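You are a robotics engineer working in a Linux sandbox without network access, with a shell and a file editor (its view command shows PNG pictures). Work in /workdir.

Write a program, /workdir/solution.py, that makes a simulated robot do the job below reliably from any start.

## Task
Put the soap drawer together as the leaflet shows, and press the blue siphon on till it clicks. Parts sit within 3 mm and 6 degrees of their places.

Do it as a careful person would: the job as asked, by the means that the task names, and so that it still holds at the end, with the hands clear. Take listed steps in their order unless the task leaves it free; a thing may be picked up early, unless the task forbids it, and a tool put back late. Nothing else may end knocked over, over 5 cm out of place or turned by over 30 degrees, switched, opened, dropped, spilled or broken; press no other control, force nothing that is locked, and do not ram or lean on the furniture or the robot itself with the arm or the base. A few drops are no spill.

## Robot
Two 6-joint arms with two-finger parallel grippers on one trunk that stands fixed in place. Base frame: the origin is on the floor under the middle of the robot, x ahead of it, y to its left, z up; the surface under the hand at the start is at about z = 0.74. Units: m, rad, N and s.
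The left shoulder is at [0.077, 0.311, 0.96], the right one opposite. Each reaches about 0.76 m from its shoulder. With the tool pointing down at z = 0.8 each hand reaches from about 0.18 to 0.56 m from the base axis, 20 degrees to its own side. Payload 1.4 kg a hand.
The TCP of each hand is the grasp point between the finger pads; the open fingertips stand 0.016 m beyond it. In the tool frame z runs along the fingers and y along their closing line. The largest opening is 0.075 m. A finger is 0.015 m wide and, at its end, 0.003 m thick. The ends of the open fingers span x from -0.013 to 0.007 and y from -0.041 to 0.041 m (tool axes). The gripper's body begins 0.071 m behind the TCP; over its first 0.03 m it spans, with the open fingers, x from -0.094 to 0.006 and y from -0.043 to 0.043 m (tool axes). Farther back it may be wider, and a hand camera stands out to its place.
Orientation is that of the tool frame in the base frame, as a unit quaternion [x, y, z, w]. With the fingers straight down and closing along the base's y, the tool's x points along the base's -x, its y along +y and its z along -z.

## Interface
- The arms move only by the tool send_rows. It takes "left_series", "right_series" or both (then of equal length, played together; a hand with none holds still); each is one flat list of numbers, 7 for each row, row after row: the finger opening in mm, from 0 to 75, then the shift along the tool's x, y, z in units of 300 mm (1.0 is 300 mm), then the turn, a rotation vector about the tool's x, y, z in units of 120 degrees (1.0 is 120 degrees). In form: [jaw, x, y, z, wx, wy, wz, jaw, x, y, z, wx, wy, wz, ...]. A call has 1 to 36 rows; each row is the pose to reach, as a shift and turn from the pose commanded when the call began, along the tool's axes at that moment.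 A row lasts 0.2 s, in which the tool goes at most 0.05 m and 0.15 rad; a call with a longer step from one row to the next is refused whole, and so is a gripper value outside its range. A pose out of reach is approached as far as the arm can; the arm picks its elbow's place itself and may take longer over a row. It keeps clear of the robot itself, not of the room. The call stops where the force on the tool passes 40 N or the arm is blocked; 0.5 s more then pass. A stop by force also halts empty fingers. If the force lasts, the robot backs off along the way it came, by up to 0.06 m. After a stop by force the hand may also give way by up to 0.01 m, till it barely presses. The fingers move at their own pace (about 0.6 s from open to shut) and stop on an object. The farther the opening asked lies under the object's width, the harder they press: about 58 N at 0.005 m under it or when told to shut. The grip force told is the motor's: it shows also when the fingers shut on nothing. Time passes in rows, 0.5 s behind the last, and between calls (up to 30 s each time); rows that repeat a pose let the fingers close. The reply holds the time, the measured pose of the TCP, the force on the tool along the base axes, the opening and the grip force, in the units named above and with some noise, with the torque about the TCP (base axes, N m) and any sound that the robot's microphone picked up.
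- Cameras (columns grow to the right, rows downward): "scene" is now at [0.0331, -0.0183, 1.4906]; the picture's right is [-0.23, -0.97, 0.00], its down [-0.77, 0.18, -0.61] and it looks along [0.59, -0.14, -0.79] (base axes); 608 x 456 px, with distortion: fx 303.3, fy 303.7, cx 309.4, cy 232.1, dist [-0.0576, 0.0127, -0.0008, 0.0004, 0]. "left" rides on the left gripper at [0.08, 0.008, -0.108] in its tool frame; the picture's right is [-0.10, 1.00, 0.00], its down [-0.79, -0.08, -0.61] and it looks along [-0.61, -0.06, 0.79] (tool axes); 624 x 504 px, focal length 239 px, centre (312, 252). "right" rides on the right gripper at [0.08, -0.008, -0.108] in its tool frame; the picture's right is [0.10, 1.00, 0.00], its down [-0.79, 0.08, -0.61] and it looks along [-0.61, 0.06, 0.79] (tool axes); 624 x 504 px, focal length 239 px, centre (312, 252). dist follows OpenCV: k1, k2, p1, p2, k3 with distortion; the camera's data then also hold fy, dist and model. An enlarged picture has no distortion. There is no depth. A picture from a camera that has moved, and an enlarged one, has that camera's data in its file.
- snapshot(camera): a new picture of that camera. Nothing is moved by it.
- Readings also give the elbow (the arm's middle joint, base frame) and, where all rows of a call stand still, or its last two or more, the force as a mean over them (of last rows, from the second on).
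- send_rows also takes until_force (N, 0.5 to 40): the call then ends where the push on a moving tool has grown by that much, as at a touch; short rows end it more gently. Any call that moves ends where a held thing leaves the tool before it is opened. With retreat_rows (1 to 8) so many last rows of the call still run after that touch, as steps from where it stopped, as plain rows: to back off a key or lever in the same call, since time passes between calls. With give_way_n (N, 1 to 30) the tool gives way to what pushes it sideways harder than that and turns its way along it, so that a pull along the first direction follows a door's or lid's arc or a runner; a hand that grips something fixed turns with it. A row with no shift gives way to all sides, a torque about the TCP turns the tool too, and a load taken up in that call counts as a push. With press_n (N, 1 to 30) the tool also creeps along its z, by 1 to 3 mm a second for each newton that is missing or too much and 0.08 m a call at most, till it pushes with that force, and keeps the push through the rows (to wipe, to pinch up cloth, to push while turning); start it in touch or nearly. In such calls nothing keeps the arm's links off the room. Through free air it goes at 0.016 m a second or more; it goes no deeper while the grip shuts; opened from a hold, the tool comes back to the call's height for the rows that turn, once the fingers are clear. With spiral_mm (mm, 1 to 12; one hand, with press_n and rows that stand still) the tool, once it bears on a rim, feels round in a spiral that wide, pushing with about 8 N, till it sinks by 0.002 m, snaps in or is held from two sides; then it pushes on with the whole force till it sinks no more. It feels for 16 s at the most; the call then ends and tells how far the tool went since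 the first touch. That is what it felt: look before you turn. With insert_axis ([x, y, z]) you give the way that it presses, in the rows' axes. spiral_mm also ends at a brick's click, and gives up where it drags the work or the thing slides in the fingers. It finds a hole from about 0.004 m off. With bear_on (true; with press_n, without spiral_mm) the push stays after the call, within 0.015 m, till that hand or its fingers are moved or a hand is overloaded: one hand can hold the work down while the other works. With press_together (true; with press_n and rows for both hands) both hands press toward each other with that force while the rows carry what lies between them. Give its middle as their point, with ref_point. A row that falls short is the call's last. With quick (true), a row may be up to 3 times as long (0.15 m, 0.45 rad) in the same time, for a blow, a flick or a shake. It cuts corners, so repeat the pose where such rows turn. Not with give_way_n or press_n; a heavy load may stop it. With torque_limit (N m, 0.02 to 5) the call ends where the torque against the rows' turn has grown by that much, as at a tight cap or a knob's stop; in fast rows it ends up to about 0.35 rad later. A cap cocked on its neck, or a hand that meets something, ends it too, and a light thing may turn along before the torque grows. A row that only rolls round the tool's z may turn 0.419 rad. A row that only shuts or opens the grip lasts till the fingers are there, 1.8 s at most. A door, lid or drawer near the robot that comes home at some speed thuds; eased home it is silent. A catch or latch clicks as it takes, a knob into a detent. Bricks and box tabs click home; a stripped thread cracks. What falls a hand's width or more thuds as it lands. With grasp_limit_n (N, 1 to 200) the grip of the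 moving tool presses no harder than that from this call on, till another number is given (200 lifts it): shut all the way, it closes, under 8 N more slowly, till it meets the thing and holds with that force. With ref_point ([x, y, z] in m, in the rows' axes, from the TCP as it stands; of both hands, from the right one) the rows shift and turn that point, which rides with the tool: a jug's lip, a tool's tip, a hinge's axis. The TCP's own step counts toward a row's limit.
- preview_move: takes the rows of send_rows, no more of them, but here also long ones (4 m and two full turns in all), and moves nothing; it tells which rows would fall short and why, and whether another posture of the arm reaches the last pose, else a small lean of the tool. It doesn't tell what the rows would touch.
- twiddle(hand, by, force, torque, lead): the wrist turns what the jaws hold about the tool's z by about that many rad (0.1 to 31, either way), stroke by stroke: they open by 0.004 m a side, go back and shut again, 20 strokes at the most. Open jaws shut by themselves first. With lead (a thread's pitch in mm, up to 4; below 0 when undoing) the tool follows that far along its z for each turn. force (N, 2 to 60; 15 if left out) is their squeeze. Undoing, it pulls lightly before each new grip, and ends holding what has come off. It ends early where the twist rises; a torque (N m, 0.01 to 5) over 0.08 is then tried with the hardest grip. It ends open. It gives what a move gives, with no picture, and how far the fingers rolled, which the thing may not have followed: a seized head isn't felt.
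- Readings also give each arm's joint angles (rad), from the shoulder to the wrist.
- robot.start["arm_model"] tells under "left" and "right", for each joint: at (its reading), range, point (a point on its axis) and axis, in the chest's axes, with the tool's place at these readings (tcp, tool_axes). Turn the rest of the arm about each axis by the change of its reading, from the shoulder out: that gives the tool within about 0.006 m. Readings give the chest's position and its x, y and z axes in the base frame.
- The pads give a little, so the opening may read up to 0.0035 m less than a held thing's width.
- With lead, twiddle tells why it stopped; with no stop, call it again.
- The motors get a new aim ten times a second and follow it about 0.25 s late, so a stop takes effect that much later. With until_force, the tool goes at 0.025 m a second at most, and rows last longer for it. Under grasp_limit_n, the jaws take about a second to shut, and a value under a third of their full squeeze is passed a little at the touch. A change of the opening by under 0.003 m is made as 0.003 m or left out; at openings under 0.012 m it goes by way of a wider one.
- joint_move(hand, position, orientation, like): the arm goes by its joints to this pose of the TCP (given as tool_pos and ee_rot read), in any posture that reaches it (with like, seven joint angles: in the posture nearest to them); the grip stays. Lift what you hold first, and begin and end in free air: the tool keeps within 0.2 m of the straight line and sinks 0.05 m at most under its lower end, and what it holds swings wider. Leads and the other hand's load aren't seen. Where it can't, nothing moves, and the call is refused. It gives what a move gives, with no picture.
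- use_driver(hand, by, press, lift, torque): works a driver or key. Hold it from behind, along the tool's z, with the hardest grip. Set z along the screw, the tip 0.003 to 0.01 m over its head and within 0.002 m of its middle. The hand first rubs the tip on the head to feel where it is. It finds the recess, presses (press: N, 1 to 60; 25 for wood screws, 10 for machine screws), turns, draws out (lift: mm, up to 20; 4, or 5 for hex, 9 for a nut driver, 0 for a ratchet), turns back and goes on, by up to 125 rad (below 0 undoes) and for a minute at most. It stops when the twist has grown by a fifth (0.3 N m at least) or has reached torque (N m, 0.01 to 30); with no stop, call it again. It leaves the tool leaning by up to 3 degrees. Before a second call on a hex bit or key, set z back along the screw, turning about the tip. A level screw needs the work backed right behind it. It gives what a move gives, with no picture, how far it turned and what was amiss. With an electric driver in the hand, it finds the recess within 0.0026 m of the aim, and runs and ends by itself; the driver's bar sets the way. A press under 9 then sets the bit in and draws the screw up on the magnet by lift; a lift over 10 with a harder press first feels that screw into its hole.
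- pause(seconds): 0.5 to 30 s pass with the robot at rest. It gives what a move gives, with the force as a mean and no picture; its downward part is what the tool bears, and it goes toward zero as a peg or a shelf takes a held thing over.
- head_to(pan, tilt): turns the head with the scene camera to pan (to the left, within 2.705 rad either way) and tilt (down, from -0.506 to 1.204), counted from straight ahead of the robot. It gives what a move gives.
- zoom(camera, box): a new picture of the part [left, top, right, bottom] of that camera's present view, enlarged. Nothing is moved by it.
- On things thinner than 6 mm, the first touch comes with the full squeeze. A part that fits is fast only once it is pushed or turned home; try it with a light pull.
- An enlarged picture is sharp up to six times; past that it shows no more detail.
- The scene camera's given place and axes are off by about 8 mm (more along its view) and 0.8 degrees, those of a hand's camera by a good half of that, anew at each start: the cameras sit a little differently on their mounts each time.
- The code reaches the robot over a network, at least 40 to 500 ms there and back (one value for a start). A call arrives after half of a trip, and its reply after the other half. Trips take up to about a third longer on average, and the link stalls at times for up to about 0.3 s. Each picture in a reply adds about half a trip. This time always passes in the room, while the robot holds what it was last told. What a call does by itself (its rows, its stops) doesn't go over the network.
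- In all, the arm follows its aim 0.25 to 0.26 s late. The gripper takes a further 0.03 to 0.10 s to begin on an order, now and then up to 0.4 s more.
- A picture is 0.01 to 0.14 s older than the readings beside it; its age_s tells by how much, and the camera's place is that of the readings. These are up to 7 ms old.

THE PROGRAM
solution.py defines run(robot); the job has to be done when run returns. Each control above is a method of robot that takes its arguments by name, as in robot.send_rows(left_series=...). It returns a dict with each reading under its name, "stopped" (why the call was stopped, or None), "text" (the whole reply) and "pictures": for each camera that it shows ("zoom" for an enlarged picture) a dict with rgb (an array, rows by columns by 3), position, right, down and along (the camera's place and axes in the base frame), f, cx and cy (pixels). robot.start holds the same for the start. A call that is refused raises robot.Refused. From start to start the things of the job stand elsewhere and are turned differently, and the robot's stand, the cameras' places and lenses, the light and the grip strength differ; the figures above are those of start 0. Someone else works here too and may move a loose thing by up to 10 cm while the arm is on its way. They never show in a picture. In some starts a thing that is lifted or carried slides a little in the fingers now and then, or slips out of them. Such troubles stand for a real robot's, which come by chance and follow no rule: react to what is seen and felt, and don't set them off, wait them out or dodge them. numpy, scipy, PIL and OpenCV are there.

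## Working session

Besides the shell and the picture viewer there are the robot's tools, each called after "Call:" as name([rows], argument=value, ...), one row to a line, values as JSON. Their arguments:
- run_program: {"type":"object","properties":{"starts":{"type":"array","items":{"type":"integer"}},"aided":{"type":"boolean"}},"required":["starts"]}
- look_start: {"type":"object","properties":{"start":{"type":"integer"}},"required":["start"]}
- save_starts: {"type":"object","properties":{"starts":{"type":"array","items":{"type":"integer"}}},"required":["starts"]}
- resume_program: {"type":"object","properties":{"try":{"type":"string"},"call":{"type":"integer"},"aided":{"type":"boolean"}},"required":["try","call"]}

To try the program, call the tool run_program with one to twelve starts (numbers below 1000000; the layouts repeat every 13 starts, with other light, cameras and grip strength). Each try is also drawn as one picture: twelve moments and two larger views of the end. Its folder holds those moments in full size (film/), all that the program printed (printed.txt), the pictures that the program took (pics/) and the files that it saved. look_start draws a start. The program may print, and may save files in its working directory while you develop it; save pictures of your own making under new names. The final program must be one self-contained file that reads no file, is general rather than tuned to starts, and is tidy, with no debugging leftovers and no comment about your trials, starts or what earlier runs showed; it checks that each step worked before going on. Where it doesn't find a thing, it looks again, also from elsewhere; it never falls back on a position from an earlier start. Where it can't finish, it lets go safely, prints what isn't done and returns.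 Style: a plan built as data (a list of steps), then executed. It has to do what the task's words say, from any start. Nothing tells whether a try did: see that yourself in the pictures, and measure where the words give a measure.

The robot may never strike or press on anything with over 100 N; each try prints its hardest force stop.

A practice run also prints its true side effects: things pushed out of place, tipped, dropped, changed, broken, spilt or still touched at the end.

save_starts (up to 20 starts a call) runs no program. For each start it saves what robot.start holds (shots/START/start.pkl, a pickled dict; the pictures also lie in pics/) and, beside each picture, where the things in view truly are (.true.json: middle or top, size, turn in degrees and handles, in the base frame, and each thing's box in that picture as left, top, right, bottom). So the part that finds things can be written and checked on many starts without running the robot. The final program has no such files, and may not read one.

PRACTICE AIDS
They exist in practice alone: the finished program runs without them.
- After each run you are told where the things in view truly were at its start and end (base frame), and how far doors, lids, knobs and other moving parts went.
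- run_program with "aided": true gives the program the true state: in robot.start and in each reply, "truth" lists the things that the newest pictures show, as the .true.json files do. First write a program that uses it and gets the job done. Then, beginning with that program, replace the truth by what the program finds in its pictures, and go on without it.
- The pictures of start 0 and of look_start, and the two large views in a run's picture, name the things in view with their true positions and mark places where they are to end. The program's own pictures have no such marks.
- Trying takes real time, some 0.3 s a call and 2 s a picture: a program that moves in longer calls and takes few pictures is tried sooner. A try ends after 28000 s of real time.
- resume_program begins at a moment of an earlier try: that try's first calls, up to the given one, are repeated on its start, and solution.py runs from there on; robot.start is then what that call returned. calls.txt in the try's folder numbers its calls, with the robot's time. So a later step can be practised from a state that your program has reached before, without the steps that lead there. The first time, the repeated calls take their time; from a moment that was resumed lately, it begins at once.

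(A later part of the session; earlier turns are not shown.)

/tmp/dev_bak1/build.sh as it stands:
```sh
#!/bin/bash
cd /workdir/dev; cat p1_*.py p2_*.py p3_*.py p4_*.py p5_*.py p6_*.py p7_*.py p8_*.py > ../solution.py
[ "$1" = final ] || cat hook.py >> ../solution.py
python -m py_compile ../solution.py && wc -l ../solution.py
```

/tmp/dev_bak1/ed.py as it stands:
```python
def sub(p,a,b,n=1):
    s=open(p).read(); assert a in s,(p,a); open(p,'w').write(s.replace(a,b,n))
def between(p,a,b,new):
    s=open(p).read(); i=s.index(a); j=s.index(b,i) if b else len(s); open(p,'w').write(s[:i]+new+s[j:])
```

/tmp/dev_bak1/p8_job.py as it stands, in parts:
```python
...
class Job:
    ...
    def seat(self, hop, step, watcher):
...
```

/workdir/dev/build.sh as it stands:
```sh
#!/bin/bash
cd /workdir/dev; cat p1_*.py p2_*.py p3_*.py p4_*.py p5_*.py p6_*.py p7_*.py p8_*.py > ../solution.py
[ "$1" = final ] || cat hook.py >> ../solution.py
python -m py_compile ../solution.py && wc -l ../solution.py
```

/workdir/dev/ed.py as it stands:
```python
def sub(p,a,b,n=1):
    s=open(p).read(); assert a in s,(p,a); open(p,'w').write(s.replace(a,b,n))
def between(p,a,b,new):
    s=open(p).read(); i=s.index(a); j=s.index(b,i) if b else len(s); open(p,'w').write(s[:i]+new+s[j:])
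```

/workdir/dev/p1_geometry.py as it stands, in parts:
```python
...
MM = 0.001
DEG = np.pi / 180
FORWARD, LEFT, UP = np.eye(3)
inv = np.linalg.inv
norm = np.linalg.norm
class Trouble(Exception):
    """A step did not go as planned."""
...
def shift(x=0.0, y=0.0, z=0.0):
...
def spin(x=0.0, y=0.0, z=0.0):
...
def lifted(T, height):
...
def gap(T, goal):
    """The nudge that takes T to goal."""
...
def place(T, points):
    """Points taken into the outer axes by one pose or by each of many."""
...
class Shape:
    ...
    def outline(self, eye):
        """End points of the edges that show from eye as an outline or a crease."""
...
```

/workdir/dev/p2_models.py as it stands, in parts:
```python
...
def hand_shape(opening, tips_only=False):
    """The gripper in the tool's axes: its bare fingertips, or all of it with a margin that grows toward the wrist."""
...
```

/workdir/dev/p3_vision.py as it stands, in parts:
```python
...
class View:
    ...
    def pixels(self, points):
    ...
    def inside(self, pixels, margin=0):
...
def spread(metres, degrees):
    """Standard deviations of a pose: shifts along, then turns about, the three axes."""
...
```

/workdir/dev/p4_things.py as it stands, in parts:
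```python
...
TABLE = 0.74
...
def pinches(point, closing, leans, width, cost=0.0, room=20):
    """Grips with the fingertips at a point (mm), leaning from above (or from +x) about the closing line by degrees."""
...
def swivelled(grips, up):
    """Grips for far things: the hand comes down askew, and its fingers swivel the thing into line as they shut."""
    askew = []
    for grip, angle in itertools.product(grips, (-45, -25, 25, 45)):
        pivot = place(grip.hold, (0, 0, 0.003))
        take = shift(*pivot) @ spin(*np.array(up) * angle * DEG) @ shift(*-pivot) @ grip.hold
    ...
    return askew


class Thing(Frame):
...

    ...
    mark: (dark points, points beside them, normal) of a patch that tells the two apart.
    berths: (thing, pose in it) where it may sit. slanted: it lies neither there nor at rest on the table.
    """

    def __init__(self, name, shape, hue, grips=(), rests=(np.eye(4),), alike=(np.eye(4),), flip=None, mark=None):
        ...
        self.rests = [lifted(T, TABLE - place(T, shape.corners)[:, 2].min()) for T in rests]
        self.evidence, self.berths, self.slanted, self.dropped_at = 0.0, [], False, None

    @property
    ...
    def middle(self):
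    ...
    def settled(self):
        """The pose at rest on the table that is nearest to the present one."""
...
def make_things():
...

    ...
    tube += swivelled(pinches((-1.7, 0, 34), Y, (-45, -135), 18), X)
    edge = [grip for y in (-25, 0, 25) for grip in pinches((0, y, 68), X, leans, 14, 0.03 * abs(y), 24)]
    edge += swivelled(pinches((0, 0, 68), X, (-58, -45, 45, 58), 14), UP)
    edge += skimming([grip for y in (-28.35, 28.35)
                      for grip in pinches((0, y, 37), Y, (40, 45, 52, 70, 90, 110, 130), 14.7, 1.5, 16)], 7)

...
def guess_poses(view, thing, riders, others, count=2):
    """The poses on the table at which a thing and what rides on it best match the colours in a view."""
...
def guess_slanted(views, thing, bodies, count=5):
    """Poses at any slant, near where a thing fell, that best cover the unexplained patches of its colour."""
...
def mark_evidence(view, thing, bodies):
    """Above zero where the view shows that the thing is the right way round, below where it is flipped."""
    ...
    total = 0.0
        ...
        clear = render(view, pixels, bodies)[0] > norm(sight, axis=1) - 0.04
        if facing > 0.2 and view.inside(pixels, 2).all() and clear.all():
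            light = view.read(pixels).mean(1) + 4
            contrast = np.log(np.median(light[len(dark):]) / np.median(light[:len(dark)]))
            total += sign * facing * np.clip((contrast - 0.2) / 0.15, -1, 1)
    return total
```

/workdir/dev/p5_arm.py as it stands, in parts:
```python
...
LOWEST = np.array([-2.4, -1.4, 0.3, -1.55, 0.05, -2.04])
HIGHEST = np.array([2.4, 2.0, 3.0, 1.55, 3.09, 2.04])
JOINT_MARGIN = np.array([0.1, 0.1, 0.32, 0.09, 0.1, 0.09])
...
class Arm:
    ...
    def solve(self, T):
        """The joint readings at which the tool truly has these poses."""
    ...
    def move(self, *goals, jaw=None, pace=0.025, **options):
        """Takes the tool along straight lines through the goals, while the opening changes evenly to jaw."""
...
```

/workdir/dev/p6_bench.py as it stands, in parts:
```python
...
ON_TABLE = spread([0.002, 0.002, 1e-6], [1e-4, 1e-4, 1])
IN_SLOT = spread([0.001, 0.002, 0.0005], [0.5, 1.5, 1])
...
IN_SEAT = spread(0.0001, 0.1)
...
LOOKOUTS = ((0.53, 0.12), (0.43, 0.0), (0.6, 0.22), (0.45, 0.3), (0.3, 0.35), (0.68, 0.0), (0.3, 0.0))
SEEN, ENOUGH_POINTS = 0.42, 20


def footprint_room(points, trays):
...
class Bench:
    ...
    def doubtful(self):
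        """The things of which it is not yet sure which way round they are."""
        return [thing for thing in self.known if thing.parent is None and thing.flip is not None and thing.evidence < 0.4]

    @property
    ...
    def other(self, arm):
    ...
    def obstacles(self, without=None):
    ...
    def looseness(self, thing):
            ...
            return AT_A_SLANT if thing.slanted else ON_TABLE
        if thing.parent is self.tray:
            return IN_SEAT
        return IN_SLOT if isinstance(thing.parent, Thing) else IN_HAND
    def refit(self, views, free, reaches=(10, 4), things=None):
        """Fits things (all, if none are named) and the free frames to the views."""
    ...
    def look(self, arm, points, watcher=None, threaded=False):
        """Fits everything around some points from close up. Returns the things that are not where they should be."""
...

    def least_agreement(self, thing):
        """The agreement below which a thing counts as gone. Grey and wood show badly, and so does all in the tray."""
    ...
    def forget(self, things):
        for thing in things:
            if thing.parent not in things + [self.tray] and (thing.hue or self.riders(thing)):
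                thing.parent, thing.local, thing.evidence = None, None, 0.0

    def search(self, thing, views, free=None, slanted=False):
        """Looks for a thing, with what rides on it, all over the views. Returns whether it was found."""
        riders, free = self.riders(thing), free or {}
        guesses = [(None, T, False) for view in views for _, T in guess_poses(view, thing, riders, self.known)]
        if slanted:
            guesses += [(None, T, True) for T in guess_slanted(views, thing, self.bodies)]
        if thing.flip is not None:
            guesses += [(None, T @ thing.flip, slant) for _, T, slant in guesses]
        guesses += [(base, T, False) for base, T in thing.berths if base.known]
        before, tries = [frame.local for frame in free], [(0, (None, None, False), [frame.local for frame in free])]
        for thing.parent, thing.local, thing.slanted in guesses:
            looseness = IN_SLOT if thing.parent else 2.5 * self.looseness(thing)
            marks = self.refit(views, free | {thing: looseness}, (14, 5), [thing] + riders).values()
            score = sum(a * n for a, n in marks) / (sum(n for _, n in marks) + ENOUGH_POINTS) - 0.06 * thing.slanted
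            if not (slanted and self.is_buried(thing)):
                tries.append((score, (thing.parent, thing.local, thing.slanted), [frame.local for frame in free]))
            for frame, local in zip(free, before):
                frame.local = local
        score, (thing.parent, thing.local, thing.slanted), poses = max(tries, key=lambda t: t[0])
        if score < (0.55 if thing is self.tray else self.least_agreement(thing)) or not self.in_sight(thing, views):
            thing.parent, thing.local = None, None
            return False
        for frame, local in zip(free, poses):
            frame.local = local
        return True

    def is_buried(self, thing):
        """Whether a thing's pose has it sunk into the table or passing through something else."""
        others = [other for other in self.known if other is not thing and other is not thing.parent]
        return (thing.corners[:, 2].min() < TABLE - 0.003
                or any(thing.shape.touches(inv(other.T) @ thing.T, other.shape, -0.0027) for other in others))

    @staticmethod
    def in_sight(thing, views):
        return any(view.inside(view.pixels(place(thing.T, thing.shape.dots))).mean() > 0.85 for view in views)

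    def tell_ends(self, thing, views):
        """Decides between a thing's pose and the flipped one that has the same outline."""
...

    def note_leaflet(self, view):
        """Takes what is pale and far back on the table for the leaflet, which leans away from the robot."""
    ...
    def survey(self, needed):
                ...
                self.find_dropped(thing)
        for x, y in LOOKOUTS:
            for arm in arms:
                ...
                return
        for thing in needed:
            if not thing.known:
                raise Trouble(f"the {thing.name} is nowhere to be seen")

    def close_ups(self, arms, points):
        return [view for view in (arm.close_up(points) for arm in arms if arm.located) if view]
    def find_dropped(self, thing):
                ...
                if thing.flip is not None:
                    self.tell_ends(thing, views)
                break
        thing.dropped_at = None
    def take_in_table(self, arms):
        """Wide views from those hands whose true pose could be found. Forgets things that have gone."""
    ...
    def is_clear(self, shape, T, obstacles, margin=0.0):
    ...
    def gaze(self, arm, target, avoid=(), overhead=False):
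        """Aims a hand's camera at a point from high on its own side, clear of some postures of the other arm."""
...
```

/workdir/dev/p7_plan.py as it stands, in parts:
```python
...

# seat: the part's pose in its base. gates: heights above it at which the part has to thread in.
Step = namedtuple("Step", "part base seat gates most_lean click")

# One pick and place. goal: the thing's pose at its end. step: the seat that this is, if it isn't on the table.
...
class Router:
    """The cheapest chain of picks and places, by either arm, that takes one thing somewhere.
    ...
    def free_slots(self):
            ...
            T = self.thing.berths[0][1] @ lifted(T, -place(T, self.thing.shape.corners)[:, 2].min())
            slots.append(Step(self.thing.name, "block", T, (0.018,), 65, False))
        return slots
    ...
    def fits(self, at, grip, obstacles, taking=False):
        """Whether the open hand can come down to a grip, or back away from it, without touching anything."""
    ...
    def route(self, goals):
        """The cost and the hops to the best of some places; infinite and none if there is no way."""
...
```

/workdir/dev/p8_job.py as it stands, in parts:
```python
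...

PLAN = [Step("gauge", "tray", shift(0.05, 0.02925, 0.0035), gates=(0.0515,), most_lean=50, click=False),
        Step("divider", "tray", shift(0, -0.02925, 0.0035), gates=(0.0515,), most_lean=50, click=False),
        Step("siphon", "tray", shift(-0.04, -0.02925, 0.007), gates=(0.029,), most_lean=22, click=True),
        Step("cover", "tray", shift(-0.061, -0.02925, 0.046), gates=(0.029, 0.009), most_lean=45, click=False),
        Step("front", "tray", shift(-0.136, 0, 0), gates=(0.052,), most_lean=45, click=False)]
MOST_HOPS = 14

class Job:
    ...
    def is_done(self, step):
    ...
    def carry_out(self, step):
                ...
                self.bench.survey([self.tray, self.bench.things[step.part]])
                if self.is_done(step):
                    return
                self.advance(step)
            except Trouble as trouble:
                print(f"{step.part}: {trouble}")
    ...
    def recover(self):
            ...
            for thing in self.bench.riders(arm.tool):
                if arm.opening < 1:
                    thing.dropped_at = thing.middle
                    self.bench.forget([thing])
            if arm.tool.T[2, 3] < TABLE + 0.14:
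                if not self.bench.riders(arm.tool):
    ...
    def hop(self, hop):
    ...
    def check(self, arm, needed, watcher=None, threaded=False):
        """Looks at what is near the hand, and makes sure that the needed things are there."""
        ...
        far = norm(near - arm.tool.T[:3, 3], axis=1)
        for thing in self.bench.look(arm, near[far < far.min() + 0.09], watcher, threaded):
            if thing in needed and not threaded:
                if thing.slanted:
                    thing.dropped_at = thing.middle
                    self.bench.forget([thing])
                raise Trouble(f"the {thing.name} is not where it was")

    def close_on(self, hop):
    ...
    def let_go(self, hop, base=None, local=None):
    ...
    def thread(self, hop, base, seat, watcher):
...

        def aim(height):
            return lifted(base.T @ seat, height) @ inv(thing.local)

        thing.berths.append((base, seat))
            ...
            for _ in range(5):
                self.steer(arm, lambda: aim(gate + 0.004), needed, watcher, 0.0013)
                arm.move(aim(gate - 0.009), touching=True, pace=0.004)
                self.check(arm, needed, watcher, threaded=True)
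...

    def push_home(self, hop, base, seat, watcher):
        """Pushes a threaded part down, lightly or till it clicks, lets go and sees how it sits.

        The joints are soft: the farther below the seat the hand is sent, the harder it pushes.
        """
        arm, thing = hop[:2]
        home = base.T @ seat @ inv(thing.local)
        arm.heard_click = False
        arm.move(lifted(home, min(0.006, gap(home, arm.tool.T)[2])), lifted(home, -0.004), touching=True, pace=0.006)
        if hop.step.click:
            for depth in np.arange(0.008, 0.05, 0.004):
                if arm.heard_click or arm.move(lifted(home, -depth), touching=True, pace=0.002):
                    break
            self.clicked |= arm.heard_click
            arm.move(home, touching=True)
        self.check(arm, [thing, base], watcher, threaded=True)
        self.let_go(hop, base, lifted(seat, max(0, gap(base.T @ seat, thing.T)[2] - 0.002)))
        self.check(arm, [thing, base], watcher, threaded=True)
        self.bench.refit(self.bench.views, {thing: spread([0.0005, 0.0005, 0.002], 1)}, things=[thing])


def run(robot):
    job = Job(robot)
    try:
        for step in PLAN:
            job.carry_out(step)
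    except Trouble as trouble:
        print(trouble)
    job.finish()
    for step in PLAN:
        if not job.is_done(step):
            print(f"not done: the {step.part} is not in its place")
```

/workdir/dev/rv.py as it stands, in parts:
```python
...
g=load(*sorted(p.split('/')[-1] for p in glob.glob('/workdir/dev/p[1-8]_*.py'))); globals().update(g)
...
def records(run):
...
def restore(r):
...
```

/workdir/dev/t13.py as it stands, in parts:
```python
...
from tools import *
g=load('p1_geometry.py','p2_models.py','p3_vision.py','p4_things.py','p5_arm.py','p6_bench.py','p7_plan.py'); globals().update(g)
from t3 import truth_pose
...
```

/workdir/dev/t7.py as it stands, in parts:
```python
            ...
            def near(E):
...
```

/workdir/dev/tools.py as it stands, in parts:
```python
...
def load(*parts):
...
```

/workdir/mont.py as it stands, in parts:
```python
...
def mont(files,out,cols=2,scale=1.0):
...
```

```bash
cd /workdir/dev; python - <<'E'
from ed import *
# --- things
sub('p4_things.py','''    berths: (thing, pose in it) where it may sit. slanted: it lies neither there nor at rest on the table.
''','''    berths: (thing, pose in it) where it may sit. slanted: it lies neither there nor at rest on the table.
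    seated: it has been brought home to its place in the drawer.
''')
sub('p4_things.py','self.evidence, self.berths, self.slanted, self.dropped_at = 0.0, [], False, None','self.evidence, self.berths, self.slanted, self.seated, self.dropped_at = 0.0, [], False, False, None')
sub('p4_things.py','itertools.product(grips, (-45, -25, 25, 45)):','itertools.product(grips, (-60, -45, -25, 25, 45, 60)):')
sub('p4_things.py','''    edge = [grip for y in (-25, 0, 25) for grip in pinches((0, y, 68), X, leans, 14, 0.03 * abs(y), 24)]
    edge += swivelled(pinches((0, 0, 68), X, (-58, -45, 45, 58), 14), UP)
''','''    edge = [grip for y, lean in itertools.product((-25, 0, 25), leans)
            for grip in pinches((0, y, 68 + min(3, abs(lean) / 10)), X, [lean], 14, 0.03 * abs(y), 24)]
    edge += swivelled(pinches((0, 0, 71), X, (-64, -55, -45, 45, 55, 64), 14), UP)
''')
sub('p4_things.py','''        if facing > 0.2 and view''','''        if facing > 0.3 and view''')
sub('p4_things.py','''            total += sign * facing * np.clip(''','''            total += sign * (facing - 0.3) / 0.6 * np.clip(''')
# --- bench
sub('p6_bench.py','''        if thing.parent is self.tray:
            return IN_SEAT''','''        if thing.seated:
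            return IN_SEAT''')
sub('p6_bench.py','''            if thing.parent not in things + [self.tray] and (thing.hue or self.riders(thing)):
''','''            if not thing.seated and thing.parent not in things and (thing.hue or self.riders(thing)):
''')
between('p6_bench.py','    def search(self','    def is_buried','''    def search(self, thing, views, free=None, slanted=False):
        """Looks for a thing, with what rides on it, all over the views. Returns whether it was found."""
        def trial(parent, local, at_a_slant):
            thing.parent, thing.local, thing.slanted = parent, local, at_a_slant
            looseness = IN_SLOT if parent else 2.5 * self.looseness(thing)
            marks = self.refit(views, free | {thing: looseness}, (14, 5), [thing] + riders).values()
            score = sum(a * n for a, n in marks) / (sum(n for _, n in marks) + ENOUGH_POINTS) - 0.06 * at_a_slant
            result = 0 if slanted and self.is_buried(thing) else score, parent, thing.local, at_a_slant, [f.local for f in free]
            for frame, local in zip(free, before):
                frame.local = local
            return result

        riders, free = self.riders(thing), free or {}
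        before = [frame.local for frame in free]
        guesses = [(None, T, False) for view in views for _, T in guess_poses(view, thing, riders, self.known)]
        if slanted:
            guesses += [(None, T, True) for T in guess_slanted(views, thing, self.bodies)]
        if thing.flip is not None:
            guesses += [(None, T @ thing.flip, slant) for _, T, slant in guesses]
        guesses += [(base, T, False) for base, T in thing.berths if base.known]
        best = max([trial(*guess) for guess in guesses], key=lambda t: t[0], default=(0, None, None, False, before))
        for _ in range(2):
            if 0.1 < best[0] < 0.65 and best[1] is None:
                steps = [(x, y) for x in (-0.012, 0, 0.012) for y in (-0.012, 0, 0.012) if x or y]
                best = max([best] + [trial(None, shift(*step) @ best[2], best[3]) for step in steps], key=lambda t: t[0])
        score, thing.parent, thing.local, thing.slanted, poses = best
        least = {"tray": 0.55, "block": SEEN}.get(thing.name) or self.least_agreement(thing)
        if score < least or not self.in_sight(thing, views):
            thing.parent, thing.local = None, None
            return False
        for frame, local in zip(free, poses):
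            frame.local = local
        if thing.slanted and norm(gap(thing.T, thing.settled()) / spread(0.003, 3)) < 1.5:
            thing.local, thing.slanted = thing.settled(), False
        return True

''')
between('p6_bench.py','    def tell_ends','    def note_leaflet','''    def tell_ends(self, thing, views, surest=np.inf):
        """Decides between a thing's pose and the flipped one with the same outline. Returns whether it flipped it."""
        results = []
        for T in (thing.local, thing.local @ thing.flip):
            thing.local = T
            marks = self.refit(views, {thing: self.looseness(thing)}, (10, 4), [thing])
            results.append((thing.local, marks.get(thing, (0, 0))[0]))
        thing.local = results[0][0]
        if thing.mark:
            thing.evidence += sum(mark_evidence(view, thing, self.bodies) for view in views)
        if thing.name != "siphon":
            thing.evidence += np.clip((5 if thing.mark else 10) * (results[0][1] - results[1][1]), -1.5, 1.5)
        flipped = thing.evidence < 0
        thing.local, thing.evidence = results[int(flipped)][0], min(surest, abs(thing.evidence))
        return flipped

''')
between('p6_bench.py','        for x, y in LOOKOUTS:','        for thing in needed:\n            if not thing.known','''        for count, (x, y) in enumerate(LOOKOUTS):
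            for arm in arms:
                busy = [] if len(arms) == 2 else [self.other(arm).angles]
                self.gaze(arm, (x, -y * arm.mirror[1, 1], TABLE), busy)
            views = self.take_in_table(arms)
            for thing in self.things.values():
                if views and not thing.known and thing.parent is None:
                    self.search(thing, views)
            self.reconsider_block()
            for thing in self.doubtful:
                self.tell_ends(thing, self.close_ups(arms, thing.corners), FAIRLY_SURE)
            free = {arm.tool: spread(0.002, 0.4) for arm in arms}
            self.refit(views, free | {thing: self.looseness(thing) for thing in self.resting}, things=self.resting)
            if len(self.known) == len(self.things) and (count or not set(needed) & set(self.doubtful)):
                if self.leaflet is None:
                    for view in views:
                        self.note_leaflet(view)
                return
''')
sub('p6_bench.py','''    def close_ups(self''','''    def reconsider_block(self):
        """Doubts the block's pose while a plate that was never taken from it cannot be found."""
        block = self.things["block"]
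        for thing in self.things.values():
            if not thing.known and [base for base, _ in thing.berths] == [block]:
                block.local, (thing.parent, thing.local) = None, thing.berths[0]

    def close_ups(self''')
sub('p6_bench.py','thing.flip is not None and thing.evidence < 0.4]','thing.flip is not None\n                and thing.evidence < FAIRLY_SURE]')
sub('p6_bench.py','SEEN, ENOUGH_POINTS = 0.42, 20\n','SEEN, ENOUGH_POINTS = 0.42, 20\nFAIRLY_SURE, SURE = 0.3, 1.5\n')
sub('p6_bench.py','''                    self.tell_ends(thing, views)
''','''                    self.tell_ends(thing, views, FAIRLY_SURE)
''')
# --- job
sub('p7_plan.py','''# seat: the part's pose in its base. gates: heights above it at which the part has to thread in.
Step = namedtuple("Step", "part base seat gates most_lean click")''','''# seat: the part's pose in its base. gates: heights above it at which the part has to thread in.
# snug: how far it is nudged along the base's x on the way through, toward a wall that guides it.
Step = namedtuple("Step", "part base seat gates most_lean click snug", defaults=(False, 0.0))''')
sub('p7_plan.py','(0.018,), 65, False))','(0.018,), 65))')
between('p8_job.py','PLAN = [','MOST_HOPS','''PLAN = [Step("gauge", "tray", shift(0.05, 0.02925, 0.0035), gates=(0.0515,), most_lean=50),
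        Step("divider", "tray", shift(0, -0.02925, 0.0035), gates=(0.0515,), most_lean=50),
        Step("siphon", "tray", shift(-0.04, -0.02925, 0.007), gates=(0.029,), most_lean=22, click=True),
        Step("cover", "tray", shift(-0.061, -0.02925, 0.046), gates=(0.029, 0.009), most_lean=45),
        Step("front", "tray", shift(-0.136, 0, 0), gates=(0.052,), most_lean=45, snug=0.002)]
''')
sub('p8_job.py','''        for thing in self.bench.look(arm, near[far < far.min() + 0.09], watcher, threaded):
            if thing in needed and not threaded:
                if thing.slanted:
                    thing.dropped_at = thing.middle
                    self.bench.forget([thing])
                raise Trouble(f"the {thing.name} is not where it was")
''','''        lost = self.bench.look(arm, near[far < far.min() + 0.09], watcher, threaded)
        for thing in [] if threaded else needed:
            unsure = thing.flip is not None and thing.evidence < SURE and not self.bench.riders(thing)
            if unsure and thing.parent is not self.tray and self.bench.tell_ends(thing, self.bench.views):
                raise Trouble(f"the {thing.name} is the other way round")
            if thing in lost:
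                if thing.slanted or thing.parent is self.tray:
                    self.bench.lose(thing)
                raise Trouble(f"the {thing.name} is not where it was")
''')
sub('p8_job.py','''                if arm.opening < 1:
                    thing.dropped_at = thing.middle
                    self.bench.forget([thing])
''','''                if arm.opening < 1:
                    self.bench.lose(thing)
''')
sub('p6_bench.py','''    def search(self''','''    def lose(self, thing):
        """Notes that a thing has to be looked for, lying any way up, near where it last was."""
        thing.dropped_at = thing.middle
        self.forget([thing])

    def search(self''')
sub('p8_job.py','''        def aim(height):
            return lifted(base.T @ seat, height) @ inv(thing.local)
''','''        def aim(height, x=0.0):
            return base.T @ shift(x, 0, height) @ seat @ inv(thing.local)
''')
sub('p8_job.py','needed, watcher, 0.0013)','needed, watcher, 0.0011)')
sub('p8_job.py','arm.move(aim(gate - 0.009), touching','arm.move(aim(gate - 0.009, hop.step.snug), touching')
between('p8_job.py','    def push_home','\n\ndef run','''    def push_home(self, hop, base, seat, watcher):
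        """Slides a threaded part down, lightly or till it clicks, lets go and sees how it sits."""
        arm, thing = hop[:2]
        home = base.T @ seat @ inv(thing.local)
        arm.heard_click = False
        free = self.slide_down(arm, home, (base.T @ seat)[:3, 3], 0.009 if hop.step.click else 0.003)
        if free and hop.step.click:
            self.press(arm, home)
        self.check(arm, [thing, base], watcher, threaded=True)
        height = max(0, gap(base.T @ seat, thing.T)[2] - 0.002)
        self.let_go(hop, base, lifted(seat, height))
        self.check(arm, [thing, base], watcher, threaded=True)
        if height > 0.001:
            self.bench.find_height(thing, seat, height)
        thing.seated = base is self.tray and self.is_done(hop.step)

    def slide_down(self, arm, home, foot, near):
        """Lowers a threaded part, tilting it about its foot where it binds. Returns whether it came near home."""
        for tilt in np.array([0, 0, 3, -3]) * DEG:
            height = gap(home, arm.tool.T)[2]
            if tilt:
                rocked = shift(*foot) @ spin(*tilt * home[:3, 1]) @ shift(*-foot) @ home
                arm.move(lifted(rocked, height + 0.003), touching=True)
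            way = [lifted(rocked, max(0.002, height - 0.015))] if tilt else []
            arm.move(*way, lifted(home, min(0.002, height)), lifted(home, -0.004), touching=True, pace=0.006, until_force=18)
            if gap(home, arm.tool.T)[2] < near:
                return True
        arm.move(lifted(home, gap(home, arm.tool.T)[2] + 0.003), touching=True)
        return False

    def press(self, arm, home):
        """Presses till a click is heard. The joints are soft: the farther down the hand is sent, the harder it pushes."""
        for depth in np.arange(0.008, 0.05, 0.004):
            if arm.heard_click or arm.move(lifted(home, -depth), touching=True, pace=0.002):
                break
        self.clicked |= arm.heard_click
        arm.move(home, touching=True)
''')
sub('p6_bench.py','''    def least_agreement''','''    def find_height(self, thing, seat, height):
        """Finds how far a part that was let go above its seat has slid down, from the last views."""
        tries = []
        for start in np.linspace(0, height, int(height / 0.008) + 2):
            thing.local = lifted(seat, start)
            marks = self.refit(self.views, {thing: spread([0.0005, 0.0005, 0.002], 1.5)}, things=[thing])
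            tries.append((marks.get(thing, (0, 0))[0], thing.local))
        agreement, thing.local = max(tries, key=lambda t: t[0])
        if agreement < self.least_agreement(thing):
            self.lose(thing)

    def least_agreement''')
sub('p8_job.py','''                if self.is_done(step):
                    return
''','''                if self.is_done(step):
                    self.bench.things[step.part].seated = True
                    return
''')
sub('p8_job.py','''        thing.seated = base is self.tray and self.is_done(hop.step)
''','''        thing.seated = base is self.tray and self.is_done(hop.step)
''')
E
cat > t22.py <<'E'
from rv import *
import time
for run in ('024_start7','024_start5'):
    R=records(run); B,V=restore(R[2]); t=time.time()
    for n in ('gauge','divider'): th=B.things[n]; th.parent,th.local=th.berths[0]
    B.things['block'].local=None
    print(B.search(B.things['block'],V), B.things['block'].known and B.things['block'].middle.round(3), round(time.time()-t,1), {k.name:round(a,2) for k,(a,c) in B.refit(V,{B.things['block']:ON_TABLE}).items()})
R=records('024_start1'); n=max(R); B,V=restore(R[n]); th=B.things['front']; B.arms[0].errors=np.r_[np.array([-0.4,-1.3,-0.9,-2.3,-1.8,0.5])*DEG,0,0,-.003]
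for dx in (0,.015,.03):
    th.local=shift(.015*(dx>0))@th.local; t=time.time()
    c,h=Router(B,th,PLAN[-1]).route([-1]); print(dx,round(c,1),[(x.arm.side,x.grip.cost) for x in h],round(time.time()-t,1))
R=records('024_start11')
for n in (9,13,20):
    B,V=restore(R[n]); th=B.things['front']; print(n,B.tell_ends(th,V),round(th.evidence,2))
R=records('024_start10'); B,V=restore(R[53]); B.views=V; th=B.things['divider']; seat=min(PLAN[1].seat@th.alike,key=lambda T:norm(gap(T,th.local)[3:])); B.find_height(th,seat,.043); print(th.known and th.local[:3,3]/MM)
E
python t22.py
```

```text
True [ 0.423 -0.224  0.753] 1.8 {'tray': np.float64(0.8), 'block': np.float64(0.78), 'gauge': np.float64(0.39), 'divider': np.float64(0.29), 'cover': np.float64(0.91), 'front': np.float64(0.81), 'siphon': np.float64(0.8)}
True [ 0.545 -0.169  0.753] 2.0 {'tray': np.float64(0.76), 'block': np.float64(0.67), 'gauge': np.float64(0.42), 'divider': np.float64(0.37), 'front': np.float64(0.93), 'siphon': np.float64(0.81)}
0 14.5 [('left', 4.75), ('right', 0.0)] 0.3
0.015 inf [] 0.3
0.03 inf [] 0.3
9 False 0.55
13 True 1.5
20 True 1.5
[ -0.355  -29.2203   7.3484]
```

```bash
cd /workdir/dev; python - <<'E'
from ed import *
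sub('p4_things.py','''    edge += swivelled(pinches((0, 0, 71), X, (-64, -55, -45, 45, 55, 64), 14), UP)
''','''    edge += swivelled(pinches((0, 0, 71), X, (-58, -45, 45, 58), 14), UP)
    for side in (-1, 1):
        ends = pinches((0, 61 * side, 66), X, -side * np.array([30, 50, 64]), 14, 2, 24)
        edge += ends + swivelled(ends[1:3] + ends[4:], UP)
''')
E
cat > t22.py <<'E'
from rv import *
import time
R=records('024_start1'); n=max(R); B,V=restore(R[n]); th=B.things['front']; B.arms[0].errors=np.r_[np.array([-0.4,-1.3,-0.9,-2.3,-1.8,0.5])*DEG,0,0,-.003]
print([(g.hold[:3,3].round(3),g.hold[:3,2].round(2)) for g in th.grips if g.cost==2][::6])
for x,y,yaw in ((.73,.19,3),(.745,.19,3),(.76,.19,3),(.775,.19,3),(.73,.0,0),(.75,.0,0),(.75,.1,180),(.76,.3,45),(.76,.3,90),(.76,.1,135)):
    th.local=shift(x,y,TABLE)@spin(z=yaw*DEG); t=time.time()
    c,h=Router(B,th,PLAN[-1]).route([-1]); print(x,y,yaw,round(c,1),[(x.arm.side,x.grip.cost) for x in h],round(time.time()-t,1))
E
python t22.py
```

```text
[(array([ 0.   , -0.066,  0.075]), array([ 0.  ,  0.5 , -0.87])), (array([0.   , 0.066, 0.075]), array([ 0.  , -0.5 , -0.87]))]
0.73 0.19 3 15.3 [('left', 4.75), ('right', 0.0)] 0.5
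0.745 0.19 3 inf [] 0.4
0.76 0.19 3 inf [] 0.4
0.775 0.19 3 inf [] 0.3
0.73 0.0 0 inf [] 0.3
0.75 0.0 0 inf [] 0.3
0.75 0.1 180 inf [] 0.3
0.76 0.3 45 13.0 [('left', 3.75), ('right', 0.75)] 0.3
0.76 0.3 90 10.0 [('left', 0.75), ('right', 0.0)] 0.3
0.76 0.1 135 15.1 [('left', 4.75), ('right', 0.0)] 0.3
```

```bash
cd /workdir/dev; cat > t22.py <<'E'
from rv import *
R=records('024_start1'); n=max(R); B,V=restore(R[n]); th=B.things['front']; a=B.arms[0]; a.errors=np.r_[np.array([-0.4,-1.3,-0.9,-2.3,-1.8,0.5])*DEG,0,0,-.003]
th.local=shift(.75,.19,TABLE)@spin(z=3*DEG)
r=Router(B,th,PLAN[-1]); print(B.leaflet)
for gi,gr in enumerate(th.grips):
    Tt=th.T@gr.take; q=a.solve(np.array([Tt,lifted(Tt,.06)])); room=(np.minimum(q-LOWEST,HIGHEST-q)-JOINT_MARGIN)
    if room.min()>-0.3:
        hand=hand_shape(75)
        print(gi,gr.cost,gr.hold[:3,3].round(3),Tt[:3,2].round(2),Tt[:3,0].round(1),room.min(0).round(2)[2:],r.fits(th.T,gr,B.obstacles(th),True),[B.is_clear(hand,lifted(Tt,h),[th]) for h in (0,.01,.025)],np.isfinite(r.cost[1:,0,0,gi]).sum())
E
python t22.py
```

```text
None
71 5.5 [0.    0.008 0.076] [ 0.76 -0.39 -0.53] [-0.5  0.2 -0.8] [-0.08  1.04  1.13  1.73] False [False, True, True] 151
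160 4.75 [0.   0.07 0.07] [ 0.67 -0.6  -0.44] [-0.3  0.3 -0.9] [-0.18  1.    0.74  1.51] True [True, True, True] 97
161 5.5 [0.   0.07 0.07] [ 0.8  -0.41 -0.44] [-0.4  0.2 -0.9] [0.3  1.37 1.01 1.71] False [False, False, True] 97
```

```bash
cd /workdir/dev; python - <<'E'
from ed import *
sub('p4_things.py','''    edge += swivelled(pinches((0, 0, 71), X, (-58, -45, 45, 58), 14), UP)
    for side in (-1, 1):
        ends = pinches((0, 61 * side, 66), X, -side * np.array([30, 50, 64]), 14, 2, 24)
        edge += ends + swivelled(ends[1:3] + ends[4:], UP)
''','''    edge += swivelled(pinches((0, 0, 71), X, (-64, -55, -45, 45, 55, 64), 14), UP)
    edge += pinches((0, -61, 66), X, (30, 50, 64), 14, 2, 24) + pinches((0, 61, 66), X, (-30, -50, -64), 14, 2, 24)
''')
sub('p4_things.py','(-60, -45, -25, 25, 45, 60)','(-54, -45, -25, 25, 45, 54)')
E
cat > t22.py <<'E'
from rv import *
import time
R=records('024_start1'); n=max(R); B,V=restore(R[n]); th=B.things['front']; B.arms[0].errors=np.r_[np.array([-0.4,-1.3,-0.9,-2.3,-1.8,0.5])*DEG,0,0,-.003]
for x,y,yaw in ((.73,.19,3),(.745,.19,3),(.76,.19,3),(.7,.0,0),(.72,.0,0)):
    th.local=shift(x,y,TABLE)@spin(z=yaw*DEG); t=time.time()
    c,h=Router(B,th,PLAN[-1]).route([-1]); print(x,y,yaw,round(c,1),[(x.arm.side,x.grip.cost) for x in h],round(time.time()-t,1))
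E
python t22.py; ./build.sh; python - <<'E'
import json
j=json.load(open('/workdir/start0/pics/000_scene.json')); print(list(j))
E
ls /workdir /workdir/runs | head -60 | tr '\n' ' '
```

```text
0.73 0.19 3 14.6 [('left', 4.75), ('right', 0.0)] 0.4
0.745 0.19 3 inf [] 0.3
0.76 0.19 3 inf [] 0.3
0.7 0.0 0 14.4 [('right', 4.75), ('left', 0.0)] 0.3
0.72 0.0 0 inf [] 0.3
1922 ../solution.py
['position', 'right', 'down', 'along', 'f', 'cx', 'cy', 'fy', 'dist', 'model', 'age_s']
/workdir: __pycache__ dev mont.py pics runs shots solution.py start0  /workdir/runs: 001_start0 003_start0 003_start1 003_start10 003_start11 003_start2 003_start3 003_start4 003_start5 003_start6 003_start7 003_start8 003_start9 004_start0 005_start3 006_start0 006_start3 006_start6 006_start9 007_start14 007_start15 007_start16 007_start17 007_start18 007_start19 007_start20 007_start21 007_start22 007_start23 007_start24 007_start25 011_start26 011_start27 011_start28 011_start29 011_start30 011_start31 011_start32 011_start33 011_start34 011_start35 011_start36 011_start37 012_start38 013_start26 013_start27 013_start28 013_start29 013_start30 
```

```bash
cd /workdir/dev; cat > t23.py <<'E'
from rv import *
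R=records('024_start8'); ims=[]; best={}
for n,r in R.items():
    B,V=restore(r)
    for name in ('gauge','divider'):
      th=B.things[name]
      if not th.known or th.parent is B.tray: continue
      for v in V:
        e=place(inv(th.T),v.camera.T[:3,3]); px=v.pixels(th.corners)
        if not v.inside(px).all(): continue
        s=abs(e[0])/norm(e)*v.f/norm(e); k=(name,e[0]>0)
        if s>best.get(k,(0,))[0]:
            lo,hi=px.min(0).astype(int),px.max(0).astype(int); best[k]=(s,v.rgb[lo[1]:hi[1],lo[0]:hi[0]])
for k in sorted(best): print(k,round(best[k][0])); ims.append(cv2.resize(best[k][1],(300,300)))
mont(ims,'/tmp/a.png',4,1)
E
python t23.py; ls /workdir/pics | head -30 | tr '\n' ' '
```

```text
('divider', np.False_) 1902
('divider', np.True_) 345
('gauge', np.False_) 190
('gauge', np.True_) 1724
```

View /tmp/a.png

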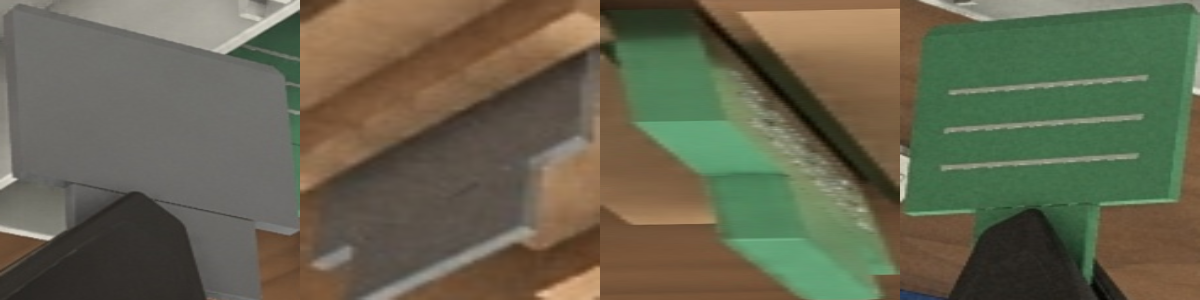

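Call:
run_program(starts=[1,5,7,10,11,100,101,102,103,104,105,106])

```text
start 1: the program ran to its end; ended at 513 s after 397 calls; force stops 0; side effects: none; picture: runs/025_start1/film.png
truly, at the start (base frame, m): soap drawer tray middle [0.482, -0.038, 0.767], turned 158.0 degrees; liquid gauge middle [0.535, -0.213, 0.785], turned -113.0 degrees; drawer divider middle [0.511, -0.269, 0.785], turned -113.0 degrees; softener cover middle [0.488, 0.288, 0.752], turned 137.0 degrees; drawer front middle [0.725, 0.198, 0.779], turned 4.0 degrees; siphon middle [0.631, 0.125, 0.749], turned 93.0 degrees; slotted block middle [0.524, -0.24, 0.753], turned -113.0 degrees
truly, at the end (base frame, m): soap drawer tray middle [0.369, 0.013, 0.767], turned -106.0 degrees; liquid gauge middle [0.382, -0.047, 0.781], turned -106.0 degrees; drawer divider middle [0.34, 0.017, 0.781], turned -106.0 degrees; softener cover middle [0.356, 0.076, 0.798], turned -106.0 degrees; drawer front middle [0.404, 0.135, 0.78], turned -106.0 degrees; siphon middle [0.351, 0.055, 0.781], turned 102.0 degrees; slotted block middle [0.524, -0.24, 0.753], turned -113.0 degrees
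siphon: it slipped out of the left hand

start 5: the program ran to its end; ended at 552 s after 404 calls; force stops 0; side effects: none; picture: runs/025_start5/film.png
truly, at the start (base frame, m): soap drawer tray middle [0.644, 0.073, 0.767], turned -116.0 degrees; liquid gauge middle [0.548, -0.144, 0.785], turned -103.0 degrees; drawer divider middle [0.535, -0.203, 0.785], turned -103.0 degrees; softener cover middle [0.493, 0.388, 0.752], turned -12.0 degrees; drawer front middle [0.452, 0.232, 0.779], turned 22.0 degrees; siphon middle [0.404, -0.129, 0.749], turned 0.0 degrees; slotted block middle [0.542, -0.172, 0.753], turned -103.0 degrees
truly, at the end (base frame, m): soap drawer tray middle [0.403, 0.036, 0.767], turned -46.0 degrees; liquid gauge middle [0.461, 0.017, 0.781], turned -46.0 degrees; drawer divider middle [0.384, 0.013, 0.781], turned -46.0 degrees; softener cover middle [0.343, 0.057, 0.798], turned -46.0 degrees; drawer front middle [0.315, 0.128, 0.78], turned -46.0 degrees; siphon middle [0.357, 0.042, 0.781], turned 130.0 degrees; slotted block middle [0.542, -0.172, 0.753], turned -102.0 degrees
siphon: the siphon is the other way round

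start 7: the program ran to its end; ended at 484 s after 345 calls; force stops 0; side effects: none; picture: runs/025_start7/film.png
truly, at the start (base frame, m): soap drawer tray middle [0.606, -0.003, 0.767], turned -127.0 degrees; liquid gauge middle [0.406, -0.197, 0.785], turned -63.0 degrees; drawer divider middle [0.433, -0.251, 0.785], turned -63.0 degrees; softener cover middle [0.357, 0.236, 0.752], turned 39.0 degrees; drawer front middle [0.432, 0.088, 0.779], turned 168.0 degrees; siphon middle [0.585, -0.313, 0.749], turned 166.0 degrees; slotted block middle [0.418, -0.223, 0.753], turned -63.0 degrees
truly, at the end (base frame, m): soap drawer tray middle [0.371, -0.004, 0.767], turned -120.0 degrees; liquid gauge middle [0.369, -0.065, 0.781], turned -120.0 degrees; drawer divider middle [0.344, 0.008, 0.781], turned -120.0 degrees; softener cover middle [0.376, 0.061, 0.798], turned -120.0 degrees; drawer front middle [0.435, 0.106, 0.78], turned -121.0 degrees; siphon middle [0.364, 0.042, 0.781], turned 104.0 degrees; slotted block middle [0.418, -0.224, 0.753], turned -64.0 degrees

start 10: the program ran to its end; ended at 815 s after 519 calls; force stops 0; side effects: none; picture: runs/025_start10/film.png
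truly, at the start (base frame, m): soap drawer tray middle [0.599, -0.033, 0.767], turned 68.0 degrees; liquid gauge middle [0.422, -0.277, 0.785], turned -112.0 degrees; drawer divider middle [0.4, -0.333, 0.785], turned -112.0 degrees; softener cover middle [0.411, -0.003, 0.752], turned -61.0 degrees; drawer front middle [0.543, 0.212, 0.779], turned 53.0 degrees; siphon middle [0.649, -0.245, 0.749], turned -23.0 degrees; slotted block middle [0.412, -0.303, 0.753], turned -112.0 degrees
truly, at the end (base frame, m): soap drawer tray middle [0.413, -0.05, 0.767], turned 31.0 degrees; liquid gauge middle [0.444, 0.003, 0.781], turned -149.0 degrees; drawer divider middle [0.431, -0.073, 0.781], turned -149.0 degrees; softener cover middle [0.38, -0.105, 0.798], turned 31.0 degrees; drawer front middle [0.304, -0.115, 0.78], turned 31.0 degrees; siphon middle [0.397, -0.094, 0.781], turned -86.0 degrees; slotted block middle [0.411, -0.304, 0.753], turned -112.0 degrees
cover: no clear way for the right arm
cover: no clear way for the right arm
cover: no clear way for the right arm
cover: it slipped out of the left hand
cover: no clear way for the right arm
cover: no clear way for the right arm
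cover: no clear way for the right arm
cover: no clear way for the right arm
cover: no clear way for the right arm
cover: no clear way for the right arm
cover: no clear way for the right arm
cover: no clear way for the right arm
front: it slipped out of the left hand

start 11: the program ran to its end; ended at 994 s after 704 calls; force stops 0; side effects: none; picture: runs/025_start11/film.png
truly, at the start (base frame, m): soap drawer tray middle [0.633, 0.101, 0.767], turned -78.0 degrees; liquid gauge middle [0.53, -0.188, 0.785], turned -117.0 degrees; drawer divider middle [0.502, -0.242, 0.785], turned -117.0 degrees; softener cover middle [0.47, 0.247, 0.752], turned -127.0 degrees; drawer front middle [0.433, 0.083, 0.779], turned -59.0 degrees; siphon middle [0.431, -0.047, 0.749], turned 179.0 degrees; slotted block middle [0.517, -0.214, 0.753], turned -117.0 degrees
truly, at the end (base frame, m): soap drawer tray middle [0.446, 0.008, 0.767], turned -104.0 degrees; liquid gauge middle [0.702, -0.213, 0.767], turned -121.0 degrees; drawer divider middle [0.502, -0.242, 0.785], turned -117.0 degrees; softener cover middle [0.47, 0.247, 0.752], turned -127.0 degrees; drawer front middle [0.324, 0.086, 0.779], turned -179.0 degrees; siphon middle [0.279, -0.091, 0.774], turned -60.0 degrees; slotted block middle [0.516, -0.214, 0.753], turned -117.0 degrees
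gauge: it slipped out of the right hand
solution.py:668: RuntimeWarning: overflow encountered in multiply
  away = cv2.distanceTransform((~patch & ~taken).astype(np.uint8), cv2.DIST_L2, 3) * 4
gauge: the gauge is nowhere to be seen
gauge: the gauge is nowhere to be seen
gauge: the gauge is nowhere to be seen
gauge: the gauge is nowhere to be seen
gauge: the gauge is nowhere to be seen
gauge: the gauge is nowhere to be seen
gauge: the gauge is nowhere to be seen
gauge: the gauge is nowhere to be seen
gauge: the gauge is nowhere to be seen
gauge: the gauge is nowhere to be seen
the gauge would not go in
not done: the gauge is not in its place
not done: the divider is not in its place
not done: the siphon is not in its place
not done: the cover is not in its place
not done: the front is not in its place

start 100: the program ran to its end; ended at 374 s after 317 calls; force stops 0; side effects: none; picture: runs/025_start100/film.png
truly, at the start (base frame, m): soap drawer tray middle [0.42, -0.024, 0.767], turned -131.0 degrees; liquid gauge middle [0.447, -0.244, 0.785], turned -52.0 degrees; drawer divider middle [0.485, -0.291, 0.785], turned -52.0 degrees; softener cover middle [0.422, 0.175, 0.752], turned 174.0 degrees; drawer front middle [0.631, 0.287, 0.779], turned 94.0 degrees; siphon middle [0.681, -0.123, 0.749], turned 157.0 degrees; slotted block middle [0.465, -0.266, 0.753], turned -52.0 degrees
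truly, at the end (base frame, m): soap drawer tray middle [0.42, -0.023, 0.767], turned -131.0 degrees; liquid gauge middle [0.407, -0.083, 0.781], turned -131.0 degrees; drawer divider middle [0.396, -0.007, 0.781], turned 49.0 degrees; softener cover middle [0.436, 0.039, 0.798], turned -131.0 degrees; drawer front middle [0.504, 0.072, 0.78], turned -131.0 degrees; siphon middle [0.422, 0.023, 0.781], turned -70.0 degrees; slotted block middle [0.465, -0.266, 0.753], turned -53.0 degrees

start 101: the program ran to its end; ended at 585 s after 393 calls; force stops 0; side effects: none; picture: runs/025_start101/film.png
truly, at the start (base frame, m): soap drawer tray middle [0.599, -0.033, 0.767], turned 68.0 degrees; liquid gauge middle [0.422, -0.277, 0.785], turned -112.0 degrees; drawer divider middle [0.4, -0.333, 0.785], turned -112.0 degrees; softener cover middle [0.411, -0.003, 0.752], turned -61.0 degrees; drawer front middle [0.543, 0.212, 0.779], turned 53.0 degrees; siphon middle [0.649, -0.245, 0.749], turned -23.0 degrees; slotted block middle [0.412, -0.303, 0.753], turned -112.0 degrees
truly, at the end (base frame, m): soap drawer tray middle [0.412, -0.044, 0.767], turned 32.0 degrees; liquid gauge middle [0.442, 0.01, 0.781], turned -147.0 degrees; drawer divider middle [0.431, -0.066, 0.781], turned -148.0 degrees; softener cover middle [0.38, -0.1, 0.798], turned 32.0 degrees; drawer front middle [0.305, -0.112, 0.78], turned 32.0 degrees; siphon middle [0.397, -0.088, 0.781], turned -82.0 degrees; slotted block middle [0.411, -0.304, 0.753], turned -112.0 degrees
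cover: no clear way for the right arm
cover: no clear way for the right arm

start 102: the program ran to its end; ended at 741 s after 825 calls; force stops 0; side effects: none; picture: runs/025_start102/film.png
truly, at the start (base frame, m): soap drawer tray middle [0.633, 0.101, 0.767], turned -78.0 degrees; liquid gauge middle [0.53, -0.188, 0.785], turned -117.0 degrees; drawer divider middle [0.502, -0.242, 0.785], turned -117.0 degrees; softener cover middle [0.47, 0.247, 0.752], turned -127.0 degrees; drawer front middle [0.433, 0.083, 0.779], turned -59.0 degrees; siphon middle [0.431, -0.047, 0.749], turned 179.0 degrees; slotted block middle [0.517, -0.214, 0.753], turned -117.0 degrees
truly, at the end (base frame, m): soap drawer tray middle [0.446, 0.006, 0.767], turned -104.0 degrees; liquid gauge middle [0.711, -0.135, 0.767], turned -101.0 degrees; drawer divider middle [0.503, -0.241, 0.785], turned -117.0 degrees; softener cover middle [0.47, 0.247, 0.752], turned -127.0 degrees; drawer front middle [0.325, 0.084, 0.779], turned -180.0 degrees; siphon middle [0.294, -0.073, 0.749], turned 73.0 degrees; slotted block middle [0.517, -0.214, 0.753], turned -117.0 degrees
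gauge: it slipped out of the right hand
gauge: it slipped out of the right hand
solution.py:668: RuntimeWarning: overflow encountered in multiply
  away = cv2.distanceTransform((~patch & ~taken).astype(np.uint8), cv2.DIST_L2, 3) * 4
gauge: the gauge is nowhere to be seen
gauge: the gauge is nowhere to be seen
gauge: the gauge is nowhere to be seen
gauge: the gauge is nowhere to be seen
gauge: the gauge is nowhere to be seen
gauge: the gauge is nowhere to be seen
gauge: the gauge is nowhere to be seen
gauge: the gauge is nowhere to be seen
gauge: the gauge is nowhere to be seen
gauge: the gauge is nowhere to be seen
the gauge would not go in
not done: the gauge is not in its place
not done: the divider is not in its place
not done: the siphon is not in its place
not done: the cover is not in its place
not done: the front is not in its place

start 103: the program ran to its end; ended at 591 s after 487 calls; force stops 0; side effects: none; picture: runs/025_start103/film.png
truly, at the start (base frame, m): soap drawer tray middle [0.439, 0.01, 0.767], turned 43.0 degrees; liquid gauge middle [0.452, -0.221, 0.785], turned -54.0 degrees; drawer divider middle [0.488, -0.27, 0.785], turned -54.0 degrees; softener cover middle [0.258, 0.237, 0.752], turned -127.0 degrees; drawer front middle [0.574, 0.31, 0.779], turned 101.0 degrees; siphon middle [0.409, -0.366, 0.749], turned -26.0 degrees; slotted block middle [0.469, -0.244, 0.753], turned -54.0 degrees
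truly, at the end (base frame, m): soap drawer tray middle [0.395, -0.037, 0.767], turned 30.0 degrees; liquid gauge middle [0.427, 0.016, 0.781], turned -150.0 degrees; drawer divider middle [0.413, -0.06, 0.781], turned 30.0 degrees; softener cover middle [0.36, -0.09, 0.798], turned 30.0 degrees; drawer front middle [0.284, -0.1, 0.78], turned 30.0 degrees; siphon middle [0.378, -0.08, 0.781], turned 48.0 degrees; slotted block middle [0.47, -0.245, 0.753], turned -54.0 degrees
siphon: it slipped out of the right hand
siphon: it slipped out of the right hand
siphon: it slipped out of the right hand

start 104: the program ran to its end; ended at 560 s after 450 calls; force stops 0; side effects: none; picture: runs/025_start104/film.png
truly, at the start (base frame, m): soap drawer tray middle [0.547, 0.024, 0.767], turned 6.0 degrees; liquid gauge middle [0.497, -0.138, 0.785], turned -105.0 degrees; drawer divider middle [0.482, -0.197, 0.785], turned -105.0 degrees; softener cover middle [0.56, 0.213, 0.752], turned -48.0 degrees; drawer front middle [0.448, 0.189, 0.779], turned 1.0 degrees; siphon middle [0.371, -0.315, 0.749], turned 98.0 degrees; slotted block middle [0.49, -0.166, 0.753], turned -105.0 degrees
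truly, at the end (base frame, m): soap drawer tray middle [0.401, 0.004, 0.767], turned 1.0 degrees; liquid gauge middle [0.455, 0.034, 0.781], turned 1.0 degrees; drawer divider middle [0.405, -0.026, 0.781], turned 1.0 degrees; softener cover middle [0.344, -0.026, 0.798], turned 1.0 degrees; drawer front middle [0.274, 0.003, 0.78], turned 1.0 degrees; siphon middle [0.365, -0.026, 0.781], turned -10.0 degrees; slotted block middle [0.491, -0.166, 0.753], turned -107.0 degrees
siphon: it slipped out of the right hand
siphon: it slipped out of the right hand
cover: the cover is not where it was

start 105: the program ran to its end; ended at 456 s after 356 calls; force stops 0; side effects: none; picture: runs/025_start105/film.png
truly, at the start (base frame, m): soap drawer tray middle [0.482, -0.038, 0.767], turned 158.0 degrees; liquid gauge middle [0.535, -0.213, 0.785], turned -113.0 degrees; softener cover middle [0.488, 0.288, 0.752], turned 137.0 degrees; drawer front middle [0.725, 0.198, 0.779], turned 4.0 degrees; siphon middle [0.631, 0.125, 0.749], turned 93.0 degrees; slotted block middle [0.524, -0.24, 0.753], turned -113.0 degrees
truly, at the end (base frame, m): soap drawer tray middle [0.37, 0.004, 0.767], turned -120.0 degrees; liquid gauge middle [0.369, -0.056, 0.781], turned -120.0 degrees; drawer divider middle [0.343, 0.016, 0.781], turned -120.0 degrees; softener cover middle [0.374, 0.069, 0.798], turned -120.0 degrees; drawer front middle [0.433, 0.115, 0.78], turned -120.0 degrees; siphon middle [0.363, 0.05, 0.781], turned 42.0 degrees; slotted block middle [0.524, -0.24, 0.753], turned -113.0 degrees

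start 106: the program did not end by itself; ended at 20 s after 22 calls; force stops 0; side effects: none; picture: runs/025_start106/film.png
truly, at the start (base frame, m): soap drawer tray middle [0.471, -0.019, 0.767], turned -168.0 degrees; liquid gauge middle [0.499, -0.246, 0.785], turned -108.0 degrees; drawer divider middle [0.481, -0.303, 0.785], turned -108.0 degrees; softener cover middle [0.508, 0.193, 0.752], turned 99.0 degrees; drawer front middle [0.638, 0.162, 0.779], turned -133.0 degrees; siphon middle [0.635, -0.165, 0.749], turned 35.0 degrees; slotted block middle [0.49, -0.273, 0.753], turned -108.0 degrees
truly, at the end (base frame, m): soap drawer tray middle [0.471, -0.019, 0.767], turned -168.0 degrees; liquid gauge middle [0.499, -0.246, 0.785], turned -108.0 degrees; drawer divider middle [0.481, -0.303, 0.785], turned -108.0 degrees; softener cover middle [0.508, 0.193, 0.752], turned 99.0 degrees; drawer front middle [0.638, 0.162, 0.779], turned -133.0 degrees; siphon middle [0.635, -0.165, 0.749], turned 35.0 degrees; slotted block middle [0.49, -0.273, 0.753], turned -108.0 degrees
```

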